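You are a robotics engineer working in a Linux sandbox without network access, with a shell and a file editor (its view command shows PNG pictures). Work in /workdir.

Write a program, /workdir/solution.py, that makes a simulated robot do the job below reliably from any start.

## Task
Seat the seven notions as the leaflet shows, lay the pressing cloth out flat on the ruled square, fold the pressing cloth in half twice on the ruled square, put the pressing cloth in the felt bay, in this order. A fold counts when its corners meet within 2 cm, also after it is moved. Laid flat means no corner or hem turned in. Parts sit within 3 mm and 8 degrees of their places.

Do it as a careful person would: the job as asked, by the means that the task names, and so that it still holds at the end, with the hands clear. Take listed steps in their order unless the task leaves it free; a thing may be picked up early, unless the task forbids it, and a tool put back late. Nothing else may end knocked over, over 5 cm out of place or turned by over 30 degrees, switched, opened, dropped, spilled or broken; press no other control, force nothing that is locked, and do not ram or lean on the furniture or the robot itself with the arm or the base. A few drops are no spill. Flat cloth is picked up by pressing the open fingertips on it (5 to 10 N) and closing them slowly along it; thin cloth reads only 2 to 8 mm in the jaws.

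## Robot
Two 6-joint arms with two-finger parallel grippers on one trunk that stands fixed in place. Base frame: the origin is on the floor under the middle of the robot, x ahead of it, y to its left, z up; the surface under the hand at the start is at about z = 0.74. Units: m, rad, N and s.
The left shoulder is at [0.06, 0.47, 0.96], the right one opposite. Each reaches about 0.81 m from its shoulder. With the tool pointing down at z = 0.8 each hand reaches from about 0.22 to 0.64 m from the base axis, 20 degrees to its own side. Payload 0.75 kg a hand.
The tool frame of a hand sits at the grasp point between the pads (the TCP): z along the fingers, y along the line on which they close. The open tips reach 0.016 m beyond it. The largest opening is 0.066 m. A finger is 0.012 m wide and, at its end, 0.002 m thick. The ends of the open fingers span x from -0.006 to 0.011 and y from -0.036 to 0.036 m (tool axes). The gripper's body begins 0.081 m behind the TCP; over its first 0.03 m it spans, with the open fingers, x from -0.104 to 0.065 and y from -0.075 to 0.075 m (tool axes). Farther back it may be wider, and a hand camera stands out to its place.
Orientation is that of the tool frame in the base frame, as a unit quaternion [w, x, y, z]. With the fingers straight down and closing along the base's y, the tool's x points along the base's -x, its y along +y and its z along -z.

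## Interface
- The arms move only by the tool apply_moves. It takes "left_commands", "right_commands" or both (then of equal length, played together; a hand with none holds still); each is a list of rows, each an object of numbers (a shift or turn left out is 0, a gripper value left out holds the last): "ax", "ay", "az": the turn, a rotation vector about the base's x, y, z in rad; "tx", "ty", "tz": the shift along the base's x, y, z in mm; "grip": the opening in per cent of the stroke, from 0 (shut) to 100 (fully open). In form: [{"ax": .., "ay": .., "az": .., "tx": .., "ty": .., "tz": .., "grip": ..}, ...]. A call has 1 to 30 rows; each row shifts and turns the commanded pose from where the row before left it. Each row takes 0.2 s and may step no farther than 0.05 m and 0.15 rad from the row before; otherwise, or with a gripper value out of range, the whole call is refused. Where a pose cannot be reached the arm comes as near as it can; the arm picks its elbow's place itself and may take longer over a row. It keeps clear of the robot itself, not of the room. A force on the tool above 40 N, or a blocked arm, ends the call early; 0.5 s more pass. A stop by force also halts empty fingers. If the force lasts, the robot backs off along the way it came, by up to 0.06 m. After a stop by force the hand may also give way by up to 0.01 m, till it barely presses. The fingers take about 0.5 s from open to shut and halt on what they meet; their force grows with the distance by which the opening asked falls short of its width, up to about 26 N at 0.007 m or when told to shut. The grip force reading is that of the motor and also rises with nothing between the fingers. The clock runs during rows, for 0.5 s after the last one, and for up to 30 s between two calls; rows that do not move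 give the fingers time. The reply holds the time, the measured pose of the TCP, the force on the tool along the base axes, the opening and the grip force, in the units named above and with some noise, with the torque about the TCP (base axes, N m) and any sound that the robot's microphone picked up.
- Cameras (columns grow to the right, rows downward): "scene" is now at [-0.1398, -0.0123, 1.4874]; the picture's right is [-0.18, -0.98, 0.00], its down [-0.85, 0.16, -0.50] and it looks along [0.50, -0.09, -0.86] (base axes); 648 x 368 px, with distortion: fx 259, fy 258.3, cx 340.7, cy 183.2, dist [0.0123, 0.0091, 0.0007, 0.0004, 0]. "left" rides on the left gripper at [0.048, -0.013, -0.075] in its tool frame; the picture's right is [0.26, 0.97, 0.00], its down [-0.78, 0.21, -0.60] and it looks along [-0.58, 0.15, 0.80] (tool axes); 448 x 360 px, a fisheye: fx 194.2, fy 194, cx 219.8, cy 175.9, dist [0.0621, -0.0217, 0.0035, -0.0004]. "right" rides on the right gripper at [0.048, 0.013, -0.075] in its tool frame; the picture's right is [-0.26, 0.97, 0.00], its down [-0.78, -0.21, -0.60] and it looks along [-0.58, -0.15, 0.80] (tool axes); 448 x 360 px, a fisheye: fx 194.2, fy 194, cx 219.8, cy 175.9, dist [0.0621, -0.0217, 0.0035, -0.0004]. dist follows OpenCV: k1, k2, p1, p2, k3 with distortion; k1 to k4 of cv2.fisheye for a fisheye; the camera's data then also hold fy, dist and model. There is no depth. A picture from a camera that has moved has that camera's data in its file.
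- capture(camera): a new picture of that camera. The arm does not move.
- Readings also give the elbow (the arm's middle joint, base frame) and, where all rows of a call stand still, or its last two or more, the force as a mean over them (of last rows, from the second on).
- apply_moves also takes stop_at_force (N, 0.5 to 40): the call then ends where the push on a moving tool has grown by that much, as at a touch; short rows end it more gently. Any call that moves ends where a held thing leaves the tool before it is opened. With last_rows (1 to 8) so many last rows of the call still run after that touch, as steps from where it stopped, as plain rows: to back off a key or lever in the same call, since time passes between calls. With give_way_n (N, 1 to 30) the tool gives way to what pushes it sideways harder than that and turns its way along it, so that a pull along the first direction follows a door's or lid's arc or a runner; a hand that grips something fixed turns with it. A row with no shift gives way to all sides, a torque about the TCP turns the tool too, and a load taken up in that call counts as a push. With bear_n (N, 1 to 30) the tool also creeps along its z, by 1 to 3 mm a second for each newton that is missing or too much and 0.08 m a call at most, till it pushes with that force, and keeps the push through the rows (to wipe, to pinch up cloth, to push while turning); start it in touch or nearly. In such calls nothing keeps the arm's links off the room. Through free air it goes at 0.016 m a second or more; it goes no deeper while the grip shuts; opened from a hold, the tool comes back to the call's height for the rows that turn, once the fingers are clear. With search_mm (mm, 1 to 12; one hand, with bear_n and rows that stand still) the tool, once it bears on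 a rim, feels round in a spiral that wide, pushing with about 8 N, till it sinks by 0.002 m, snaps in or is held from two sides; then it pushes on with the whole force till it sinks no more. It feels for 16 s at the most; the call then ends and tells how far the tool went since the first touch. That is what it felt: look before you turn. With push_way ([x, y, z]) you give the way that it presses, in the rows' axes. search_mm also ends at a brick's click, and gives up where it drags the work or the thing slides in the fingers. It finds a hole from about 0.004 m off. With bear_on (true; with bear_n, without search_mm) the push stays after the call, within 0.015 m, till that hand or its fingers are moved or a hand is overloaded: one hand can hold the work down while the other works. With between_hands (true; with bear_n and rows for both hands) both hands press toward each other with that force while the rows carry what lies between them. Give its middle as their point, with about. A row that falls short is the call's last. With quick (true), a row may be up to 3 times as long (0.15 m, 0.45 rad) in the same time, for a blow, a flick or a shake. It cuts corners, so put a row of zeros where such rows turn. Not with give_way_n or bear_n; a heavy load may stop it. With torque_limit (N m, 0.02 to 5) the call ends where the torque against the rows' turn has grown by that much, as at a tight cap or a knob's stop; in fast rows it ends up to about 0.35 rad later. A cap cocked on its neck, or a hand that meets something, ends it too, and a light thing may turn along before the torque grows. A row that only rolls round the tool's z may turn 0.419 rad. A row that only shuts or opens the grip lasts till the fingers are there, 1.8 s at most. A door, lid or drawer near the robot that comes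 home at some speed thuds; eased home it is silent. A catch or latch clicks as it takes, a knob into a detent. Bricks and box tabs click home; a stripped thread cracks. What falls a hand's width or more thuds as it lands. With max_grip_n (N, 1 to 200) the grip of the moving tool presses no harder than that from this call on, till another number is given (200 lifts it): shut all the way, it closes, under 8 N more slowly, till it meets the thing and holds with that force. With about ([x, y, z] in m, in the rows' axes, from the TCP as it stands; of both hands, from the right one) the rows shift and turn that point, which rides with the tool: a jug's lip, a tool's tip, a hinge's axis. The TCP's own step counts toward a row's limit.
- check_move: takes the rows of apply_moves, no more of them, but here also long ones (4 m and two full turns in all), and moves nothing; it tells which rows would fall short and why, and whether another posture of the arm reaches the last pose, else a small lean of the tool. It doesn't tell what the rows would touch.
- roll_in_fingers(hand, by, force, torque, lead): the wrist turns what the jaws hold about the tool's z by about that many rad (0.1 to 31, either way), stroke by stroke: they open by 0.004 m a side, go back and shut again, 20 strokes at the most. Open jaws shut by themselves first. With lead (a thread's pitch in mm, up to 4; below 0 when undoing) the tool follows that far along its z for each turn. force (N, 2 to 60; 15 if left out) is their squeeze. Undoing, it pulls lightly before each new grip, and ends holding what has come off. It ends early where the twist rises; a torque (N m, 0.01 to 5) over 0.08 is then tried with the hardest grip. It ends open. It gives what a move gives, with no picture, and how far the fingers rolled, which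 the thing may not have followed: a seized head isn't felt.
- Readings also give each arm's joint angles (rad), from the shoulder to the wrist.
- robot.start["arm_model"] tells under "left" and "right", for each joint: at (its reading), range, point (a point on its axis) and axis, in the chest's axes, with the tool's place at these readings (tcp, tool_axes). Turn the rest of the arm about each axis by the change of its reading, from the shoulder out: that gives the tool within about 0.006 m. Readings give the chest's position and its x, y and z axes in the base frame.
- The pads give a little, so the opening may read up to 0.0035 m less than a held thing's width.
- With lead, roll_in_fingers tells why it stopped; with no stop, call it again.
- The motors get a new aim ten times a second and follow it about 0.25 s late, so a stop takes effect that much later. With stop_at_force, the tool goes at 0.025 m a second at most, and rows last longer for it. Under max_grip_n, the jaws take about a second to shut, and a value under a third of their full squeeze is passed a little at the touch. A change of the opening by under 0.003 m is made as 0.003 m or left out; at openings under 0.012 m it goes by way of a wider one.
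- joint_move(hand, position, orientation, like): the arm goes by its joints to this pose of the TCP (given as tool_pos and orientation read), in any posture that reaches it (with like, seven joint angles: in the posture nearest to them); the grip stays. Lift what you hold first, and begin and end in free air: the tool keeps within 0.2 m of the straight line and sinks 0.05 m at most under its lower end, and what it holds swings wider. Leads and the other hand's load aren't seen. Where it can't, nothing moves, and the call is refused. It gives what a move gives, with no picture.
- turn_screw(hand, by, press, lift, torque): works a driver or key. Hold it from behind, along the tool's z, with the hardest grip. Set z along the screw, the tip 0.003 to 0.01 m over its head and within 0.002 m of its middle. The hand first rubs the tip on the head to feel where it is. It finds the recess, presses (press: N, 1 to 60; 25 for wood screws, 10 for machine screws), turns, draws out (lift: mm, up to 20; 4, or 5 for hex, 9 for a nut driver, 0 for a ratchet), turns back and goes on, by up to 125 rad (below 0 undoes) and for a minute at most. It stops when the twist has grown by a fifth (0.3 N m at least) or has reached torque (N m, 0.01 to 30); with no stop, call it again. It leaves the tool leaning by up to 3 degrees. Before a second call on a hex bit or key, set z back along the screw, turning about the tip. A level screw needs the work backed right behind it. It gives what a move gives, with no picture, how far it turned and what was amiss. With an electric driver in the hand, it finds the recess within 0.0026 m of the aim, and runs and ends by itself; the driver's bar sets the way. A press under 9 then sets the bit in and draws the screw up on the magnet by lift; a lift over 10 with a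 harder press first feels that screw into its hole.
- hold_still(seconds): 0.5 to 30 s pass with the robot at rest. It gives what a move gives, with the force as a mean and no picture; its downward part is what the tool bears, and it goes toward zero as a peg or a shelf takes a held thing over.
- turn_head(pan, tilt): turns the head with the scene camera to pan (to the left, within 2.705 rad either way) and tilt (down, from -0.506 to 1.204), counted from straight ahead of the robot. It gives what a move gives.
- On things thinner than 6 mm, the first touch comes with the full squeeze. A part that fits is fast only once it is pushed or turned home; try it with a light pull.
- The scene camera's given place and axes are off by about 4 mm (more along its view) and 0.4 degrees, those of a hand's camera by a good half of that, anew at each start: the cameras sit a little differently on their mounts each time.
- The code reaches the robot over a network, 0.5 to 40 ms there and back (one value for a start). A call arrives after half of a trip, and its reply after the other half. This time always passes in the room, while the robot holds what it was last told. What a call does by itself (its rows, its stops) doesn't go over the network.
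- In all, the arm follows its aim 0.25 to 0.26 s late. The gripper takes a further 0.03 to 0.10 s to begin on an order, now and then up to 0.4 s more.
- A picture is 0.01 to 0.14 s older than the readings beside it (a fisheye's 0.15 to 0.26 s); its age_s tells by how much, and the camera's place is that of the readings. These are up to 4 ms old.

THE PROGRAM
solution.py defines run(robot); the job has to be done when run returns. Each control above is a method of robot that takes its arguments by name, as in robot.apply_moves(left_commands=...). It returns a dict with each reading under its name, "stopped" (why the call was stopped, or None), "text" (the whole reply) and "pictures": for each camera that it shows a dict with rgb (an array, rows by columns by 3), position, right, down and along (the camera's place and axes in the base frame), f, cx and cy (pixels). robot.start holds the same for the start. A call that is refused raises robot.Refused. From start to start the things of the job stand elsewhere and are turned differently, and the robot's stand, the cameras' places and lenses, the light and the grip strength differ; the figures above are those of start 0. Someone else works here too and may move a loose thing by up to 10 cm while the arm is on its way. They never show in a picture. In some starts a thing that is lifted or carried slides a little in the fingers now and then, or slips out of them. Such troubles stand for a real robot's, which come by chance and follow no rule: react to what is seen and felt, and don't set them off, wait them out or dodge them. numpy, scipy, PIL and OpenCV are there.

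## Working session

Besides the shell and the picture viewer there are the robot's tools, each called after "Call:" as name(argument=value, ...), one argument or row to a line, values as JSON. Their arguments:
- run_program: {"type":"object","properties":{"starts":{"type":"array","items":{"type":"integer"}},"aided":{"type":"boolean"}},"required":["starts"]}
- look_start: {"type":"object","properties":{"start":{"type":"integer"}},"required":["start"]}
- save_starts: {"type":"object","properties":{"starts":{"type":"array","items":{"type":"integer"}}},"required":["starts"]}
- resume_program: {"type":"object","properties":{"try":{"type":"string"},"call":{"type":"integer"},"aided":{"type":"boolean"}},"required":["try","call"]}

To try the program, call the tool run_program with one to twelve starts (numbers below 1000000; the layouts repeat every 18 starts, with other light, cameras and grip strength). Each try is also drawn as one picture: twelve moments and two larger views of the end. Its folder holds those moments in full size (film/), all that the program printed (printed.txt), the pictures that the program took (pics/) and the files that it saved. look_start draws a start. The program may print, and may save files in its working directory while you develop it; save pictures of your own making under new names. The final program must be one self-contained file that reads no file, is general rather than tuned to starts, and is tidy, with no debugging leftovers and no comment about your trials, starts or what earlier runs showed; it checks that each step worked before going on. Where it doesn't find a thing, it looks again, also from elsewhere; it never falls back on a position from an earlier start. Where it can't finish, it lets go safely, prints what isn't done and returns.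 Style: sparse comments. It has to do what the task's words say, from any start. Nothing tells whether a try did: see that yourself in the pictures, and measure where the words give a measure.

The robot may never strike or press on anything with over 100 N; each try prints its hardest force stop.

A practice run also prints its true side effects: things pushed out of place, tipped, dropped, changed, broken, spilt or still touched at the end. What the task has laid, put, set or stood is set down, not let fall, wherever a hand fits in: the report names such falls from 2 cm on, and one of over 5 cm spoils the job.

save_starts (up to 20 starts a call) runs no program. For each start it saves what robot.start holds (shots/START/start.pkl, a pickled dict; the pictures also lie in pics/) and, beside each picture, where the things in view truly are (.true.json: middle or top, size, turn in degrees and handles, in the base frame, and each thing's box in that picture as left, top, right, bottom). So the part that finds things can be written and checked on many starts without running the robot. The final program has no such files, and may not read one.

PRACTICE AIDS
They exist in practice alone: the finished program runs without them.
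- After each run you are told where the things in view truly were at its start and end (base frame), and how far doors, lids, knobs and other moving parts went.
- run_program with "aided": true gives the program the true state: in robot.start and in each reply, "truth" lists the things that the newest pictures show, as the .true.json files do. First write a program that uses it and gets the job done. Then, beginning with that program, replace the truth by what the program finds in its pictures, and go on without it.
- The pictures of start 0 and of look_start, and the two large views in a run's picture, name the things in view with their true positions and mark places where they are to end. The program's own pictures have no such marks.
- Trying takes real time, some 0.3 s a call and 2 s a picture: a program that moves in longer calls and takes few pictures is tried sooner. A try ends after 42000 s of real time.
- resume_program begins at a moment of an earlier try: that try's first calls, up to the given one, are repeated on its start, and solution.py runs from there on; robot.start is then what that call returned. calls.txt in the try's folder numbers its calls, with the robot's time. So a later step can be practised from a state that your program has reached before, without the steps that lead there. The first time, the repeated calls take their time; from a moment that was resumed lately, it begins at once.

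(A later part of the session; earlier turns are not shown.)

View /workdir/view/a.png

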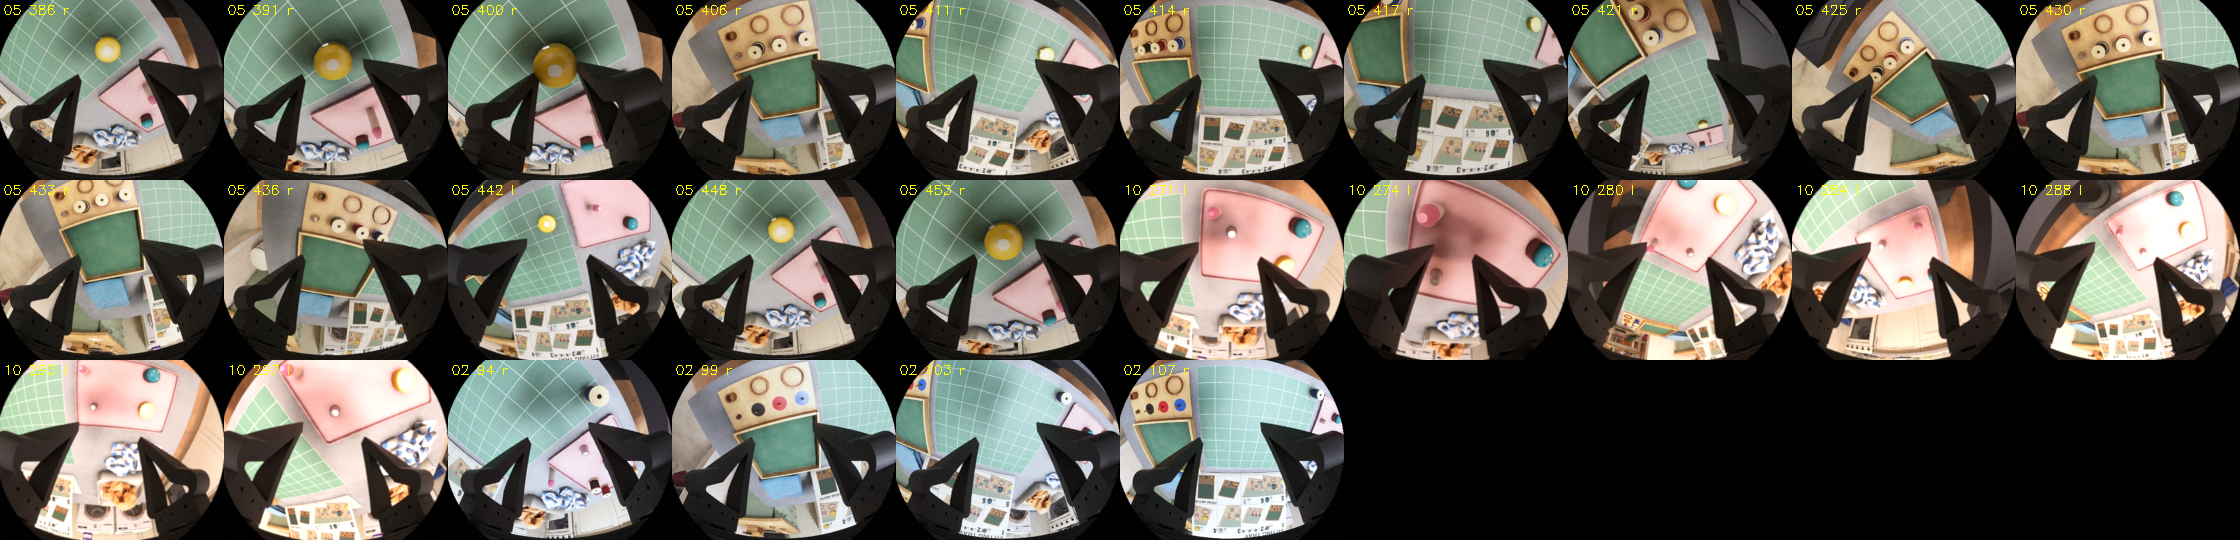

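```bash
cd /workdir && python3 - <<'E'
from sub import sub
sub('S',"        self.seated, self.missed_at = False, []\n","        self.seated, self.upturned, self.missed_at = False, False, []\n")
sub('S','''def the_notions():''','''def is_upturned(tape, view):
    """Whether the middle of the tape measure's upper face is as yellow as the rest, and so has no button."""
    middle, rest = (np.median(yellow(*sample(view.rgb, view.project(tape.pose(circle(UP * tape.height, radius, 24)[0]))).T))
                    for radius in (0.003, 0.014))
    return middle > 0.8 * rest > 1


def the_notions():''')
sub('F','''    notion.pose = hand * notion.hold
    return True
''','''    notion.pose = hand * notion.hold
    notion.upturned = notion.cue is yellow and is_upturned(notion, view)
    return True
''')
sub('F','''def plan_pick(arm, notion, goal, solids, twist=None):
    """The easiest hold and yaw for taking the notion so that it can be stood at the goal, turned by the twist."""
    options, depth = [], notion.waist - notion.tips
    for pitch in PITCHES:
        R = tool_axes(0.0, [pitch, 0])
        hold = Pose(UP * notion.waist - R @ [max(0, 0.0018 - 0.15 * depth), 0, TIP - depth / np.cos(pitch)], R).inverse()
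''','''def pitched_hold(notion, pitch):
    R, depth = tool_axes(0.0, [pitch, 0]), notion.waist - notion.tips
    return Pose(UP * notion.waist - R @ [max(0, 0.0018 - 0.15 * depth), 0, TIP - depth / np.cos(pitch)], R).inverse()


def plan_pick(arm, notion, goal, solids, twist=None):
    """The easiest hold and yaw for taking the notion so that it can be stood at the goal, turned by the twist."""
    options = []
    for pitch in PITCHES:
        hold = pitched_hold(notion, pitch)
''')
s=open('src/f_notions.py').read()
a=s.index("def tip_over"); b=s.index("def look_at_tray")
s=s[:a]+'''def stand_tilted(rig, arm, hand, opening, solids):
    """Lets go of the tape measure on the ruled square with the hand at this pose from its lowest point; gives that place."""
    place = relay_place(rig, solids) + [0.05, 0, 0]
    options = ways(arm, hand.inverse(), place, opening, solids)
    place = Pose(place, turn(UP * (options[0][1] if options else arm.outward(place))))
    goal = place * hand
    rig.go(arm, [rise_to(arm, OVERHEAD), goal.shifted(UP * 0.07), goal.shifted(UP * 0.01)], 0.02, within=0.003)
    rig.go(arm, goal, 0.003, within=0.002)
    rig.let_go([arm], opening, 6)
    rig.move({arm: [arm.pose.shifted(UP * z) * flat_pose(0, 0, 0, -0.04) for z in (0, 0.06)]}, 0.01)
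    rig.let_go([arm], OPENING, 1)
    return place


def tip_over(rig, tape, wheel, notions):
    """Takes the tape measure off its rim by its faces and tips it onto its back."""
    arm, opening, views = arm_for(rig, wheel.p), tape.height + 0.02, []
    rig.make_way(arm)
    for y in (0.07, -0.07, 0):
        rig.go(arm, arm.over(wheel([0, y, 0.12])), width=OPENING, within=0.01)
        views.append(clear_look(rig, arm))
    wheel = wheel_pose(tape, views, floor_plan(rig)) or wheel
    yaw = arm.outward(wheel.p) + wrap(bearing(wheel.R[:, 0]) - arm.outward(wheel.p), np.pi)
    grip = Pose(wheel.p + UP * 0.008, tool_axes(yaw))
    rig.go(arm, grip.shifted(UP * 0.07), width=opening)
    rig.go(arm, grip, 0.007)
    rig.grip({arm: 0.0}, 8)
    rig.grip({arm: 0.0})
    if abs(arm.width - tape.height) < 0.005:
        tipped = Pose(UP * (tape.radius + 0.002), turn([0.8, 0, 0]))
        stand_tilted(rig, arm, tipped * wheel.inverse() * grip, opening, obstacles(rig, notions, tape))
    else:
        rig.let_go([arm], 2 * tape.radius + 0.009)
        rig.move({arm: rise_to(arm, OVERHEAD)}, 0.012)


def turn_over(rig, tape, notions):
    """Turns the tape measure from its face onto its rim, and on from there."""
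    def choose():
        return next(((hold, yaw) for _, yaw in ways(arm, hold, tape.pose.p, OPENING, solids)), None)

    arm, hold, solids = rig.right, pitched_hold(tape, -0.65), obstacles(rig, notions, tape)
    if pick_up(rig, arm, tape, choose):
        on_rim = Pose([tape.height / 2, 0, tape.radius + 0.001], turn([0, -np.pi / 2, 0]))
        place = stand_tilted(rig, arm, on_rim * tape.hold.inverse(), 2 * tape.radius + 0.012, solids)
        tip_over(rig, tape, place * flat_pose(0, 0, -np.pi / 2, tape.radius), notions)


'''+s[b:]
open('src/f_notions.py','w').write(s)
sub('F','''def seat_notions(rig):''','''def locate(rig, notion, notions, near):
    """Whether the notion's place is known or can be found, if need be by tipping the tape measure off its rim."""
    for _ in range(4):
        views = find_notions(rig, notions, near) if notion.pose is None else []
        wheel = wheel_pose(notion, views, floor_plan(rig)) if notion.pose is None and notion.cue is yellow else None
        if wheel is None:
            break
        tip_over(rig, notion, wheel, notions)
        near = rig.mat.p
    return notion.pose is not None


def seat_notions(rig):''')
sub('F','''            views = find_notions(rig, notions, near) if notion.pose is None else []
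            if notion.pose is None:
                wheel = wheel_pose(notion, views, floor_plan(rig)) if notion.cue is yellow else None
                if wheel is None:
                    break
                tip_over(rig, notion, wheel, notions)
                near = rig.mat.p
                continue
            arm, notion.tab = arm_for(rig, notion.pose.p), None
            if relayed or''','''            if not locate(rig, notion, notions, near):
                break
            arm, notion.tab = arm_for(rig, notion.pose.p), None
            if relayed and notion.upturned:
                arm, relayed = rig.right, False
                turn_over(rig, notion, notions)
            elif relayed or''')
E
python3 build.py; grep -n "def circle" -A6 src/a_geometry.py; cat dev.py | head -60
```

```text
210:def circle(centre, radius, count):
211-    angles = (np.arange(count) + 0.5) * 2 * np.pi / count
212-    return np.array(centre, float) + radius * heading(angles), heading(angles + np.pi / 2)
213-
214-
215-def joined(curves):
216-    return tuple(np.concatenate(part) for part in zip(*curves))
import glob, pickle, json, sys
def source(parts=None):
    return "\n\n".join(open(f).read() for f in sorted(glob.glob('/workdir/src/*.py')) if parts is None or f.split('/')[-1][0] in parts)
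exec(compile(source(),'merged','exec'))
open('/workdir/view/merged.py','w').write(source())
from mont import montage
np.set_printoptions(precision=4,suppress=True,linewidth=170)
def loadpic(f):
    p=json.load(open(f[:-4]+'.json')); p['rgb']=cv2.imread(f)[:,:,::-1].copy(); return p
def show(f,rgb): cv2.imwrite('/workdir/view/'+f+'.png',np.ascontiguousarray(np.clip(rgb,0,255).astype(np.uint8)[:,:,::-1]))
def truth(s):
    t={}
    for c in ['scene','left','right']:
        for th in json.load(open(f'/workdir/shots/{s}/pics/000_{c}.true.json'))['things']: t[th['name']]=th
    return t
def shot(s): return pickle.load(open(f'/workdir/shots/{s}/start.pkl','rb'))
def qR(q): return Rotation.from_quat([q[1],q[2],q[3],q[0]]).as_matrix()
def big(rgb,S): return cv2.resize(np.clip(rgb,0,255).astype(np.uint8),None,fx=S,fy=S,interpolation=cv2.INTER_CUBIC)
def dots(im,uv,S,col=(255,0,0),r=1):
    for u in np.reshape(uv,(-1,2)):
        if np.all(abs(u)<5000): cv2.circle(im,tuple((((u+0.5)*S-0.5)*16).astype(int)),int(r*16),col,-1,cv2.LINE_AA,4)
def views(run):
    L,S=pickle.load(open((glob.glob(f'/workdir/runs/{run}/log.pkl')+glob.glob(f'/workdir/runs/{run}*/log.pkl'))[0],'rb')); out=[]
    for d in L:
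        v=View.__new__(View); v.opening=OPENING; v.rgb=cv2.imdecode(np.frombuffer(d['jpg'],np.uint8),1).astype(np.float32)/d.get('scale',1); v.pose=Pose(d['p'],d['R'])
        for k in d:
            if k not in ('p','R','jpg'): setattr(v,k,d[k])
        if 'mount' in d: v.mount=Pose(*d['mount'])
        v.mat=Pose(*d['mat']) if d.get('mat') else Pose(*S[max(S)]['mat']) if S else None
        out.append(v)
    return out
def topview(v,xs,ys,cell,z=TABLE): return Plan(xs,ys,cell,z).draw(v)[::-1,::-1].copy()
def label(im,t):
    im=np.ascontiguousarray(np.clip(im,0,255).astype(np.uint8)); cv2.putText(im,str(t),(3,14),0,0.45,(255,255,0),1); return im
def upright(v): return v.rgb[::-1,::-1] if v.fisheye else v.rgb
def zoom(v,c,half=0.04,n=240):
    z=unit(c-v.pose.p); x=unit(np.cross(z,UP)); y=np.cross(z,x)
    g=np.linspace(-half,half,n); pts=c+g[None,:,None]*x+g[:,None,None]*y
    return np.clip(cv2.remap(v.rgb,v.project(pts).astype(np.float32),None,cv2.INTER_CUBIC),0,255).astype(np.uint8), pts
def tpos(v,n,key='centre'): return np.array(v.truth[n][key])+v.mat.p-v.truth['ruled square']['top']
NAMES=['blue cotton reel','red cotton reel','black cotton reel','tailors thimble','round tape measure','little pincushion','chalk pen']
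```

```bash
cd /workdir && python3 - <<'E'
from dev import *
import os
tape=the_notions()[4]; out=[]
for d in sorted(glob.glob('runs/232_*')+glob.glob('runs/087_*')+glob.glob('runs/086_*')):
    L,S=pickle.load(open(d+'/log.pkl','rb'))
    for e in L:
        t=e['truth'].get('round tape measure')
        if not e['fisheye'] or not 0.041<e.get('opening',0)<0.045: continue
        v=View.__new__(View); v.rgb=cv2.imdecode(np.frombuffer(e['jpg'],np.uint8),1).astype(np.float32)/e.get('scale',1); v.pose=Pose(e['p'],e['R'])
        for k in ('focal','centre','dist','fisheye'): setattr(v,k,e[k])
        hand=v.pose*Pose(*e['mount']).inverse()
        tape.pose=hand*pitched_hold(tape,0)*flat_pose(0,0,0,0 if '232' in d else -0.005)
        m,r=(np.median(yellow(*sample(v.rgb, v.project(tape.pose(circle(UP * tape.height, radius, 24)[0]))).T)) for radius in (0.003, 0.014))
        out.append((round(float(m/r),2),round(float(r),1)))
print(len(out),sorted(out)[-10:],min(o[1] for o in out))
E
cat > e90.py <<'E'
_tn=the_notions
def the_notions():
    n=_tn(); return [n[4]]+n[:4]+n[5:]
def tp(): t=SPY.truth['round tape measure']; return f"{t['centre']} yaw {t['yaw']} tilt {t['tilt']}"
def wrap_fn(name,f):
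    o=globals()[name]
    def g(*a,**k):
        r=o(*a,**k); BRIEF.append(f'{SPY.n} {name} {f(r,*a)}'); return r
    globals()[name]=g
def seen(): keep('after',_scene(RIG)); return tp()
wrap_fn('pick_up',lambda r,rig,arm,n,c:f"{arm.name} {r} w{1e3*arm.width:.1f} up {n.upturned} {tp()}")
wrap_fn('wheel_pose',lambda r,*a:r and f"{r.p.round(3)} y{np.degrees(bearing(r.R[:,1])):.0f} true {tp()}")
wrap_fn('stand_tilted',lambda r,*a:f"{r.p.round(3)} {seen()}")
wrap_fn('turn_over',lambda *a:'')
_ho=hand_over; FIRST=[1]
def hand_over(rig,arm,tape,notions):
    if not FIRST: return _ho(rig,arm,tape,notions)
    FIRST.pop(); kind=Q['kind'][VAR]; solids=obstacles(rig,notions,tape); hold=pitched_hold(tape,-0.65)
    on_rim=Pose([tape.height/2,0,tape.radius+0.001],turn([0,-np.pi/2,0])); p=tape.pose.p
    if kind!='pink': _ho(rig,arm,tape,notions); arm=rig.right
    if kind=='flip':
        global button_side
        bs=button_side; button_side=lambda *a:-bs(*a)
        turn_over(rig,tape,notions); button_side=bs
    else:
        if kind=='ring': p=rig.tray(tape.seat)
        pick_up(rig,arm,tape,lambda:(hold,ways(arm,hold,tape.pose.p,OPENING,solids)[0][1]))
        hand=on_rim*tape.hold.inverse(); goal=Pose(p,turn(UP*ways(arm,hand.inverse(),p,0.057,solids)[0][1]))*hand
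        rig.go(arm,[rise_to(arm,OVERHEAD),goal.shifted(UP*0.07),goal.shifted(UP*0.01)],0.02,within=0.003); rig.go(arm,goal,0.003,within=0.002)
        rig.let_go([arm],0.057,6); rig.move({arm:[arm.pose.shifted(UP*z)*flat_pose(0,0,0,-0.04) for z in (0,0.06)]},0.01); rig.let_go([arm],OPENING,1)
    BRIEF.append(f'{SPY.n} SET {kind} {seen()}')
    return False
_sn=seat_notion
def seat_notion(rig,n,a):
    raise Failed('dev ready '+seen())
def body(robot):
    global VAR
    VAR=int(robot.start['pictures']['scene']['rgb'][::7,::7].astype(int).sum())
    VAR=min(Q['kind'],key=lambda k:abs(k-VAR))
    real_run(robot)
E
python3 - <<'E' > q.txt
from dev import *
print('Q=',dict(kind={int(shot(s)['pictures']['scene']['rgb'][::7,::7].astype(int).sum()):k for s,k in ((15,'flip'),(11,'flip'),(13,'ring'),(4,'ring'),(0,'pink'),(9,'pink'))}))
E
cat q.txt; ./p.sh e90.py '' "$(cat q.txt)"
```

```text
244 [(1.31, 0.8), (1.33, 0.7), (1.33, 0.8), (1.34, 0.9), (1.35, 0.8), (1.37, -0.1), (1.37, 0.6), (1.46, 0.7), (1.71, 0.4), (2.99, 0.2)] -1.2
Q= {'kind': {2184281: 'flip', 1803502: 'flip', 1694264: 'ring', 2044889: 'ring', 1868688: 'pink', 2004076: 'pink'}}
```

```bash
cd /workdir && python3 - <<'E'
from dev import *
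import os
tape=the_notions()[4]; out=[]
for d in sorted(glob.glob('runs/232_*')+glob.glob('runs/087_*')+glob.glob('runs/086_*')):
    L,S=pickle.load(open(d+'/log.pkl','rb'))
    for e in L:
        t=e['truth'].get('round tape measure')
        if not e['fisheye'] or not 0.041<e.get('opening',0)<0.045 or not t: continue
        v=View.__new__(View); v.pose=Pose(e['p'],e['R'])
        hand=v.pose*Pose(*e['mount']).inverse()
        if length(hand.p-t['centre'])>0.025: continue
        v.rgb=cv2.imdecode(np.frombuffer(e['jpg'],np.uint8),1).astype(np.float32)/e.get('scale',1)
        for k in ('focal','centre','dist','fisheye'): setattr(v,k,e[k])
        tape.pose=tape.fit(v,np.ones(v.rgb.shape[:2],np.float32),hand*pitched_hold(tape,0)*flat_pose(0,0,0,0 if '232' in d else -0.005),[0.003,0.001,0.003,0.002,0.01,0],[8,5,3,2]).pose
        m,r=(np.median(yellow(*sample(v.rgb, v.project(tape.pose(circle(UP * tape.height, radius, 24)[0]))).T)) for radius in (0.003, 0.014))
        out.append((round(float(m/r),2),round(float(r),1)))
print(len(out),sorted(out)[-10:],min(o[1] for o in out))
E
```

```text
157 [(0.17, 3.0), (0.18, 2.6), (0.18, 3.0), (0.19, 3.0), (0.19, 3.0), (0.2, 3.1), (0.21, 3.1), (0.25, 2.9), (0.26, 2.6), (0.3, 2.3)] 1.8
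```

Call:
run_program(
  starts=[15,11,13,4,0,9],
  aided=true,
)

```text
start 15: the program ran to its end; ended at 1022 s after 549 calls; force stops 1, the hardest at 47 N; side effects: none; picture: runs/233_start15/film.png
truly, at the start (base frame, m): blue cotton reel middle [0.278, 0.15, 0.764], turned 31.0 degrees; red cotton reel middle [0.398, 0.274, 0.764], turned 117.0 degrees; black cotton reel middle [0.455, 0.068, 0.76], turned 137.0 degrees; tailors thimble middle [0.401, 0.071, 0.755], turned 141.0 degrees; round tape measure middle [0.256, 0.274, 0.755], turned 7.0 degrees; little pincushion middle [0.371, 0.196, 0.763], turned 99.0 degrees; chalk pen middle [0.309, 0.085, 0.776], turned -94.0 degrees; pressing cloth middle [0.52, 0.241, 0.756], its own corners [[0.473, 0.346, 0.741], [0.46, 0.2, 0.74], [0.578, 0.187, 0.741], [0.589, 0.336, 0.741]], 30% lying open; ruled square top [0.4, -0.18, 0.74], turned -90.0 degrees; felt bay top [0.475, -0.515, 0.748], turned -90.0 degrees; pink notions tray middle [0.325, 0.165, 0.746], turned -90.0 degrees; leaflet middle [0.726, -0.188, 0.873], turned -89.0 degrees; wooden fitting tray middle [0.41, -0.515, 0.758], turned -90.0 degrees
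truly, at the end (base frame, m): blue cotton reel middle [0.278, 0.148, 0.764], turned 31.0 degrees; red cotton reel middle [0.398, 0.272, 0.764], turned 117.0 degrees; black cotton reel middle [0.455, 0.068, 0.76], turned 137.0 degrees; tailors thimble middle [0.402, 0.069, 0.755], turned 141.0 degrees; round tape measure middle [0.31, -0.037, 0.751], turned -40.0 degrees; little pincushion middle [0.371, 0.194, 0.763], turned 99.0 degrees; chalk pen middle [0.31, 0.083, 0.776], turned -94.0 degrees; pressing cloth middle [0.52, 0.241, 0.756], its own corners [[0.473, 0.346, 0.741], [0.46, 0.2, 0.74], [0.578, 0.187, 0.741], [0.589, 0.336, 0.741]], 30% lying open; ruled square top [0.4, -0.18, 0.74], turned -90.0 degrees; felt bay top [0.475, -0.515, 0.748], turned -90.0 degrees; wooden fitting tray middle [0.41, -0.515, 0.758], turned -90.0 degrees; pink notions tray middle [0.325, 0.163, 0.746], turned -90.0 degrees
65 pick_up left True w42.0 up False [0.261, 0.272, 0.769] yaw 0.0 tilt 0
100 pick_up right True w42.8 up False [0.306, -0.041, 0.756] yaw -19.0 tilt 1
110 stand_tilted [ 0.367 -0.031  0.74 ] [0.357, -0.036, 0.762] yaw -44.0 tilt 94
120 wheel_pose [ 0.363 -0.03   0.762] y60 true [0.357, -0.036, 0.762] yaw -44.0 tilt 94
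130 stand_tilted [ 0.367 -0.031  0.74 ] [0.344, -0.077, 0.751] yaw -89.0 tilt 180
131 turn_over 
131 SET flip [0.344, -0.077, 0.751] yaw -89.0 tilt 180
199 pick_up right True w42.4 up True [0.341, -0.078, 0.762] yaw -89.0 tilt 179
223 pick_up right True w42.8 up False [0.308, -0.039, 0.759] yaw -83.0 tilt 179
233 stand_tilted [ 0.367 -0.031  0.74 ] [0.361, -0.034, 0.762] yaw -33.0 tilt 94
243 wheel_pose [ 0.366 -0.029  0.762] y60 true [0.361, -0.034, 0.762] yaw -33.0 tilt 94
253 stand_tilted [ 0.367 -0.031  0.74 ] [0.37, -0.02, 0.751] yaw -13.0 tilt 180
254 turn_over 
309 pick_up right True w42.8 up True [0.368, -0.021, 0.76] yaw -12.0 tilt 179
337 pick_up right True w42.4 up False [0.309, -0.038, 0.76] yaw -8.0 tilt 180
345 stand_tilted [ 0.367 -0.031  0.74 ] [0.359, -0.035, 0.762] yaw 110.0 tilt 94
355 wheel_pose [ 0.364 -0.029  0.762] y50 true [0.359, -0.035, 0.762] yaw 110.0 tilt 94
361 turn_over 
451 wheel_pose [ 0.366 -0.028  0.761] y60 true [0.359, -0.035, 0.762] yaw 110.0 tilt 94
462 wheel_pose [ 0.365 -0.029  0.762] y60 true [0.359, -0.035, 0.762] yaw 110.0 tilt 94
483 stand_tilted [ 0.367 -0.031  0.74 ] [0.355, -0.04, 0.751] yaw -45.0 tilt 0
538 pick_up right True w42.2 up False [0.356, -0.04, 0.764] yaw -45.0 tilt 0

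start 11: the program ran to its end; ended at 460 s after 305 calls; force stops 0; side effects: none; picture: runs/233_start11/film.png
truly, at the start (base frame, m): blue cotton reel middle [0.467, 0.17, 0.764], turned -87.0 degrees; red cotton reel middle [0.444, 0.344, 0.764], turned 172.0 degrees; black cotton reel middle [0.424, 0.225, 0.764], turned -81.0 degrees; tailors thimble middle [0.491, 0.253, 0.755], turned -68.0 degrees; round tape measure middle [0.346, 0.37, 0.755], turned 33.0 degrees; little pincushion middle [0.398, 0.175, 0.763], turned 92.0 degrees; chalk pen middle [0.521, 0.198, 0.772], turned 148.0 degrees; pressing cloth middle [0.62, 0.341, 0.756], its own corners [[0.573, 0.446, 0.741], [0.56, 0.3, 0.74], [0.678, 0.287, 0.741], [0.689, 0.436, 0.741]], 30% lying open; ruled square top [0.5, -0.08, 0.74], turned -90.0 degrees; felt bay top [0.575, -0.415, 0.748], turned -90.0 degrees; pink notions tray middle [0.412, 0.264, 0.746], turned -87.0 degrees
truly, at the end (base frame, m): blue cotton reel middle [0.466, 0.171, 0.764], turned -88.0 degrees; red cotton reel middle [0.444, 0.345, 0.764], turned 172.0 degrees; black cotton reel middle [0.424, 0.226, 0.764], turned -81.0 degrees; tailors thimble middle [0.491, 0.253, 0.755], turned -68.0 degrees; round tape measure middle [0.365, 0.016, 0.751], turned -22.0 degrees; little pincushion middle [0.397, 0.176, 0.763], turned 92.0 degrees; chalk pen middle [0.521, 0.198, 0.772], turned 148.0 degrees; pressing cloth middle [0.62, 0.341, 0.756], its own corners [[0.573, 0.446, 0.741], [0.56, 0.3, 0.74], [0.678, 0.287, 0.741], [0.689, 0.436, 0.741]], 30% lying open; ruled square top [0.5, -0.08, 0.74], turned -90.0 degrees; felt bay top [0.575, -0.415, 0.748], turned -90.0 degrees; wooden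 fitting tray middle [0.51, -0.415, 0.758], turned -90.0 degrees; pink notions tray middle [0.412, 0.265, 0.746], turned -88.0 degrees
61 pick_up left True w42.2 up False [0.348, 0.371, 0.769] yaw 31.0 tilt 0
92 pick_up right True w43.1 up False [0.36, 0.014, 0.758] yaw -7.0 tilt 1
98 stand_tilted [0.423 0.018 0.74 ] [0.412, 0.012, 0.762] yaw 153.0 tilt 94
109 wheel_pose [0.42  0.015 0.762] y60 true [0.412, 0.012, 0.762] yaw 153.0 tilt 94
120 stand_tilted [0.423 0.018 0.74 ] [0.411, 0.01, 0.751] yaw 180.0 tilt 180
121 turn_over 
121 SET flip [0.411, 0.01, 0.751] yaw 180.0 tilt 180
178 pick_up left True w42.5 up True [0.411, 0.012, 0.758] yaw 180.0 tilt 179
207 pick_up right True w42.5 up False [0.362, 0.01, 0.757] yaw 176.0 tilt 178
213 stand_tilted [0.423 0.018 0.74 ] [0.414, 0.016, 0.762] yaw -38.0 tilt 94
224 wheel_pose [0.421 0.018 0.76 ] y60 true [0.414, 0.016, 0.762] yaw -38.0 tilt 94
236 stand_tilted [0.423 0.018 0.74 ] [0.416, 0.016, 0.751] yaw -18.0 tilt 0
237 turn_over 
293 pick_up left True w42.5 up False [0.418, 0.014, 0.767] yaw -18.0 tilt 0

start 13: the program ran to its end; ended at 1344 s after 581 calls; force stops 0; side effects: none; picture: runs/233_start13/film.png
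truly, at the start (base frame, m): blue cotton reel middle [0.455, 0.136, 0.76], turned -50.0 degrees; red cotton reel middle [0.359, 0.211, 0.764], turned 135.0 degrees; black cotton reel middle [0.364, 0.159, 0.764], turned -175.0 degrees; tailors thimble middle [0.312, 0.133, 0.755], turned -170.0 degrees; round tape measure middle [0.29, 0.281, 0.755], turned -139.0 degrees; little pincushion middle [0.243, 0.2, 0.763], turned 153.0 degrees; chalk pen middle [0.231, 0.13, 0.776], turned -21.0 degrees; pressing cloth middle [0.519, 0.291, 0.756], its own corners [[0.473, 0.396, 0.741], [0.46, 0.25, 0.74], [0.578, 0.237, 0.741], [0.589, 0.386, 0.741]], 30% lying open; ruled square top [0.4, -0.13, 0.74], turned -90.0 degrees; felt bay top [0.475, -0.465, 0.748], turned -90.0 degrees; pink notions tray middle [0.309, 0.204, 0.746], turned -87.0 degrees
truly, at the end (base frame, m): blue cotton reel middle [0.455, 0.136, 0.76], turned -50.0 degrees; red cotton reel middle [0.359, 0.211, 0.764], turned 135.0 degrees; black cotton reel middle [0.364, 0.159, 0.764], turned -175.0 degrees; tailors thimble middle [0.312, 0.133, 0.755], turned -170.0 degrees; round tape measure middle [0.312, 0.013, 0.751], turned -158.0 degrees; little pincushion middle [0.243, 0.2, 0.763], turned 153.0 degrees; chalk pen middle [0.231, 0.13, 0.776], turned -21.0 degrees; pressing cloth middle [0.519, 0.291, 0.756], its own corners [[0.473, 0.396, 0.741], [0.46, 0.25, 0.74], [0.578, 0.237, 0.741], [0.589, 0.386, 0.741]], 30% lying open; ruled square top [0.4, -0.13, 0.74], turned -90.0 degrees; felt bay top [0.475, -0.465, 0.748], turned -90.0 degrees; wooden fitting tray middle [0.41, -0.465, 0.758], turned -90.0 degrees; pink notions tray middle [0.309, 0.204, 0.746], turned -87.0 degrees
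63 pick_up left True w42.4 up False [0.292, 0.279, 0.771] yaw -139.0 tilt 0
95 pick_up right True w42.9 up False [0.307, 0.013, 0.76] yaw -161.0 tilt 1
104 SET ring [0.263, -0.384, 0.77] yaw 7.0 tilt 94
168 pick_up right False w65.9 up False [0.263, -0.384, 0.77] yaw 7.0 tilt 94
247 wheel_pose [ 0.27  -0.383  0.77 ] y-80 true [0.263, -0.384, 0.77] yaw 7.0 tilt 94
257 wheel_pose [ 0.267 -0.382  0.773] y90 true [0.263, -0.384, 0.77] yaw 7.0 tilt 94
273 stand_tilted [0.364 0.014 0.74 ] [0.36, 0.012, 0.751] yaw 91.0 tilt 180
334 pick_up right True w42.9 up True [0.36, 0.01, 0.76] yaw 90.0 tilt 179
367 pick_up right True w42.9 up False [0.308, 0.009, 0.76] yaw 95.0 tilt 179
373 stand_tilted [0.364 0.014 0.74 ] [0.361, 0.015, 0.762] yaw 156.0 tilt 94
383 wheel_pose [0.364 0.015 0.762] y60 true [0.361, 0.015, 0.762] yaw 156.0 tilt 94
395 stand_tilted [0.364 0.014 0.74 ] [0.362, 0.01, 0.762] yaw 157.0 tilt 94
396 turn_over 
478 wheel_pose [0.366 0.011 0.761] y70 true [0.362, 0.01, 0.762] yaw 157.0 tilt 94
491 wheel_pose [0.366 0.011 0.761] y70 true [0.362, 0.01, 0.762] yaw 157.0 tilt 94
510 stand_tilted [0.364 0.014 0.74 ] [0.362, 0.011, 0.751] yaw -162.0 tilt 0
568 pick_up right True w42.9 up False [0.362, 0.014, 0.762] yaw -162.0 tilt 0

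start 4: the program ran to its end; ended at 951 s after 428 calls; force stops 0; side effects: none; picture: runs/233_start4/film.png
truly, at the start (base frame, m): blue cotton reel middle [0.434, 0.161, 0.764], turned 82.0 degrees; red cotton reel middle [0.382, 0.104, 0.764], turned 111.0 degrees; black cotton reel middle [0.446, 0.226, 0.764], turned 150.0 degrees; tailors thimble middle [0.295, 0.111, 0.755], turned 57.0 degrees; round tape measure middle [0.352, 0.318, 0.755], turned 94.0 degrees; little pincushion middle [0.322, 0.226, 0.763], turned 37.0 degrees; chalk pen middle [0.349, 0.177, 0.776], turned -177.0 degrees; pressing cloth middle [0.57, 0.291, 0.756], its own corners [[0.523, 0.396, 0.741], [0.51, 0.25, 0.74], [0.628, 0.237, 0.741], [0.639, 0.386, 0.741]], 30% lying open; ruled square top [0.45, -0.13, 0.74], turned -90.0 degrees; felt bay top [0.525, -0.465, 0.748], turned -90.0 degrees; pink notions tray middle [0.375, 0.215, 0.746], turned -90.0 degrees
truly, at the end (base frame, m): blue cotton reel middle [0.434, 0.161, 0.764], turned 82.0 degrees; red cotton reel middle [0.382, 0.104, 0.764], turned 111.0 degrees; black cotton reel middle [0.446, 0.226, 0.764], turned 150.0 degrees; tailors thimble middle [0.295, 0.111, 0.755], turned 56.0 degrees; round tape measure middle [0.315, 0.013, 0.751], turned 55.0 degrees; little pincushion middle [0.322, 0.226, 0.763], turned 37.0 degrees; chalk pen middle [0.349, 0.177, 0.776], turned -177.0 degrees; pressing cloth middle [0.57, 0.291, 0.756], its own corners [[0.523, 0.396, 0.741], [0.51, 0.25, 0.74], [0.628, 0.237, 0.741], [0.639, 0.386, 0.741]], 30% lying open; ruled square top [0.45, -0.13, 0.74], turned -90.0 degrees; felt bay top [0.525, -0.465, 0.748], turned -90.0 degrees;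 wooden fitting tray middle [0.46, -0.465, 0.758], turned -90.0 degrees; pink notions tray middle [0.375, 0.215, 0.746], turned -90.0 degrees
63 pick_up left True w42.9 up False [0.353, 0.317, 0.771] yaw 94.0 tilt 0
96 pick_up right True w43.3 up False [0.312, 0.01, 0.759] yaw 60.0 tilt 1
102 SET ring [0.295, -0.423, 0.763] yaw 147.0 tilt 164
179 pick_up right True w45.1 up True [0.295, -0.421, 0.776] yaw 148.0 tilt 165
211 pick_up right True w42.7 up False [0.316, 0.01, 0.757] yaw -112.0 tilt 179
218 stand_tilted [0.368 0.014 0.74 ] [0.371, 0.013, 0.762] yaw -33.0 tilt 94
228 wheel_pose [0.373 0.012 0.762] y60 true [0.371, 0.013, 0.762] yaw -33.0 tilt 94
242 stand_tilted [0.368 0.014 0.74 ] [0.359, -0.047, 0.762] yaw -22.0 tilt 94
243 turn_over 
324 wheel_pose [ 0.362 -0.047  0.762] y70 true [0.359, -0.047, 0.762] yaw -22.0 tilt 94
335 wheel_pose [ 0.362 -0.046  0.761] y70 true [0.359, -0.047, 0.762] yaw -22.0 tilt 94
353 stand_tilted [0.368 0.014 0.74 ] [0.364, 0.01, 0.751] yaw 51.0 tilt 0
417 pick_up right True w42.2 up False [0.364, 0.012, 0.767] yaw 51.0 tilt 0

start 0: the program ran to its end; ended at 1192 s after 540 calls; force stops 3, the hardest at 40 N; side effects: none; picture: runs/233_start0/film.png
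truly, at the start (base frame, m): blue cotton reel middle [0.363, 0.155, 0.764], turned 179.0 degrees; red cotton reel middle [0.37, 0.352, 0.764], turned -89.0 degrees; black cotton reel middle [0.392, 0.268, 0.764], turned 78.0 degrees; tailors thimble middle [0.297, 0.219, 0.755], turned 163.0 degrees; round tape measure middle [0.281, 0.357, 0.755], turned 74.0 degrees; little pincushion middle [0.293, 0.271, 0.763], turned -150.0 degrees; chalk pen middle [0.311, 0.174, 0.776], turned 47.0 degrees; pressing cloth middle [0.52, 0.341, 0.756], its own corners [[0.473, 0.446, 0.741], [0.46, 0.3, 0.74], [0.578, 0.287, 0.741], [0.589, 0.436, 0.741]], 30% lying open; ruled square top [0.4, -0.08, 0.74], turned -90.0 degrees; felt bay top [0.475, -0.415, 0.748], turned -90.0 degrees; pink notions tray middle [0.323, 0.255, 0.746], turned -89.0 degrees; patched orange t-shirt middle [0.756, 0.321, 0.778], its own corners (two of the hem, then the upper outer ends) [[0.786, 0.298, 0.745], [0.728, 0.309, 0.745], [0.661, 0.288, 0.745], [0.806, 0.364, 0.745]], the middle of its top edge [0.721, 0.325, 0.804], 17% lying open; mending basket middle [0.745, 0.315, 0.767], turned -90.0 degrees
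truly, at the end (base frame, m): blue cotton reel middle [0.363, 0.155, 0.764], turned 179.0 degrees; red cotton reel middle [0.37, 0.352, 0.764], turned -89.0 degrees; black cotton reel middle [0.392, 0.268, 0.764], turned 78.0 degrees; tailors thimble middle [0.297, 0.219, 0.755], turned 163.0 degrees; round tape measure middle [0.311, 0.014, 0.751], turned 154.0 degrees; little pincushion middle [0.293, 0.271, 0.763], turned -150.0 degrees; chalk pen middle [0.311, 0.174, 0.776], turned 47.0 degrees; pressing cloth middle [0.519, 0.341, 0.756], its own corners [[0.473, 0.446, 0.741], [0.46, 0.3, 0.74], [0.578, 0.287, 0.741], [0.589, 0.436, 0.741]], 30% lying open; ruled square top [0.4, -0.08, 0.74], turned -90.0 degrees; felt bay top [0.475, -0.415, 0.748], turned -90.0 degrees; wooden fitting tray middle [0.41, -0.415, 0.758], turned -90.0 degrees; pink notions tray middle [0.323, 0.255, 0.746], turned -89.0 degrees
69 pick_up left True w42.9 up False [0.278, 0.358, 0.769] yaw 75.0 tilt 1
76 SET pink [0.277, 0.359, 0.766] yaw 4.0 tilt 94
153 wheel_pose [0.271 0.364 0.763] y90 true [0.277, 0.359, 0.766] yaw 4.0 tilt 94
164 wheel_pose [0.272 0.364 0.763] y-90 true [0.277, 0.359, 0.766] yaw 4.0 tilt 94
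176 stand_tilted [0.353 0.02  0.74 ] [0.341, 0.04, 0.761] yaw 126.0 tilt 139
232 pick_up right False w58.9 up False [0.341, 0.04, 0.761] yaw 126.0 tilt 139
278 pick_up left False w65.8 up False [0.341, 0.04, 0.761] yaw 126.0 tilt 139
348 wheel_pose [0.329 0.026 0.763] y-90 true [0.341, 0.04, 0.761] yaw 126.0 tilt 139
361 wheel_pose None
431 pick_up left True w42.6 up True [0.34, 0.036, 0.762] yaw 152.0 tilt 179
460 pick_up right True w42.6 up False [0.306, 0.011, 0.759] yaw 148.0 tilt 179
467 stand_tilted [0.353 0.02  0.74 ] [0.36, 0.019, 0.762] yaw -178.0 tilt 94
477 wheel_pose [0.352 0.022 0.762] y60 true [0.36, 0.019, 0.762] yaw -178.0 tilt 94
494 stand_tilted [0.353 0.02  0.74 ] [0.359, 0.016, 0.751] yaw 149.0 tilt 0
495 turn_over 
527 pick_up right True w42.9 up False [0.36, 0.013, 0.759] yaw 149.0 tilt 1

start 9: the program ran to its end; ended at 675 s after 344 calls; force stops 0; side effects: none; picture: runs/233_start9/film.png
truly, at the start (base frame, m): blue cotton reel middle [0.303, 0.128, 0.764], turned -158.0 degrees; red cotton reel middle [0.288, 0.179, 0.764], turned -172.0 degrees; black cotton reel middle [0.456, 0.111, 0.76], turned 163.0 degrees; tailors thimble middle [0.356, 0.145, 0.755], turned -172.0 degrees; round tape measure middle [0.292, 0.275, 0.755], turned 129.0 degrees; little pincushion middle [0.381, 0.22, 0.763], turned 144.0 degrees; chalk pen middle [0.242, 0.127, 0.776], turned -17.0 degrees; pressing cloth middle [0.52, 0.291, 0.756], its own corners [[0.473, 0.396, 0.741], [0.46, 0.25, 0.74], [0.578, 0.237, 0.741], [0.589, 0.386, 0.741]], 30% lying open; ruled square top [0.4, -0.13, 0.74], turned -90.0 degrees; felt bay top [0.475, -0.465, 0.748], turned -90.0 degrees; pink notions tray middle [0.31, 0.209,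 0.746], turned -92.0 degrees; leaflet middle [0.715, -0.148, 0.873], turned -90.0 degrees; wooden fitting tray middle [0.41, -0.465, 0.758], turned -90.0 degrees
truly, at the end (base frame, m): blue cotton reel middle [0.303, 0.128, 0.764], turned -158.0 degrees; red cotton reel middle [0.288, 0.179, 0.764], turned -172.0 degrees; black cotton reel middle [0.456, 0.111, 0.76], turned 163.0 degrees; tailors thimble middle [0.356, 0.145, 0.755], turned -172.0 degrees; round tape measure middle [0.308, 0.012, 0.751], turned 26.0 degrees; little pincushion middle [0.381, 0.22, 0.763], turned 144.0 degrees; chalk pen middle [0.242, 0.127, 0.776], turned -17.0 degrees; pressing cloth middle [0.52, 0.291, 0.756], its own corners [[0.473, 0.396, 0.741], [0.46, 0.25, 0.74], [0.578, 0.237, 0.741], [0.589, 0.386, 0.741]], 30% lying open; ruled square top [0.4, -0.13, 0.74], turned -90.0 degrees; felt bay top [0.475, -0.465, 0.748], turned -90.0 degrees; wooden fitting tray middle [0.41, -0.465, 0.758], turned -90.0 degrees; pink notions tray middle [0.31, 0.209, 0.746], turned -92.0 degrees
59 pick_up left True w42.6 up False [0.289, 0.278, 0.768] yaw 129.0 tilt 0
65 SET pink [0.285, 0.308, 0.755] yaw -63.0 tilt 180
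82 pick_up left False w65.5 up False [0.258, 0.227, 0.755] yaw -63.0 tilt 180
109 pick_up left True w42.3 up True [0.261, 0.229, 0.769] yaw -62.0 tilt 180
140 pick_up right True w42.6 up False [0.309, 0.01, 0.759] yaw -73.0 tilt 179
148 stand_tilted [0.362 0.006 0.74 ] [0.357, 0.016, 0.762] yaw -30.0 tilt 94
158 wheel_pose [0.36  0.008 0.76 ] y60 true [0.357, 0.016, 0.762] yaw -30.0 tilt 94
167 stand_tilted [0.362 0.006 0.74 ] [0.358, 0.007, 0.762] yaw -10.0 tilt 94
168 turn_over 
245 wheel_pose [ 0.36  -0.002  0.761] y80 true [0.358, 0.007, 0.762] yaw -10.0 tilt 94
256 wheel_pose [ 0.36  -0.001  0.761] y80 true [0.358, 0.007, 0.762] yaw -10.0 tilt 94
274 stand_tilted [0.362 0.006 0.74 ] [0.359, 0.012, 0.751] yaw 21.0 tilt 0
332 pick_up right True w42.8 up False [0.357, 0.012, 0.76] yaw 21.0 tilt 1
```

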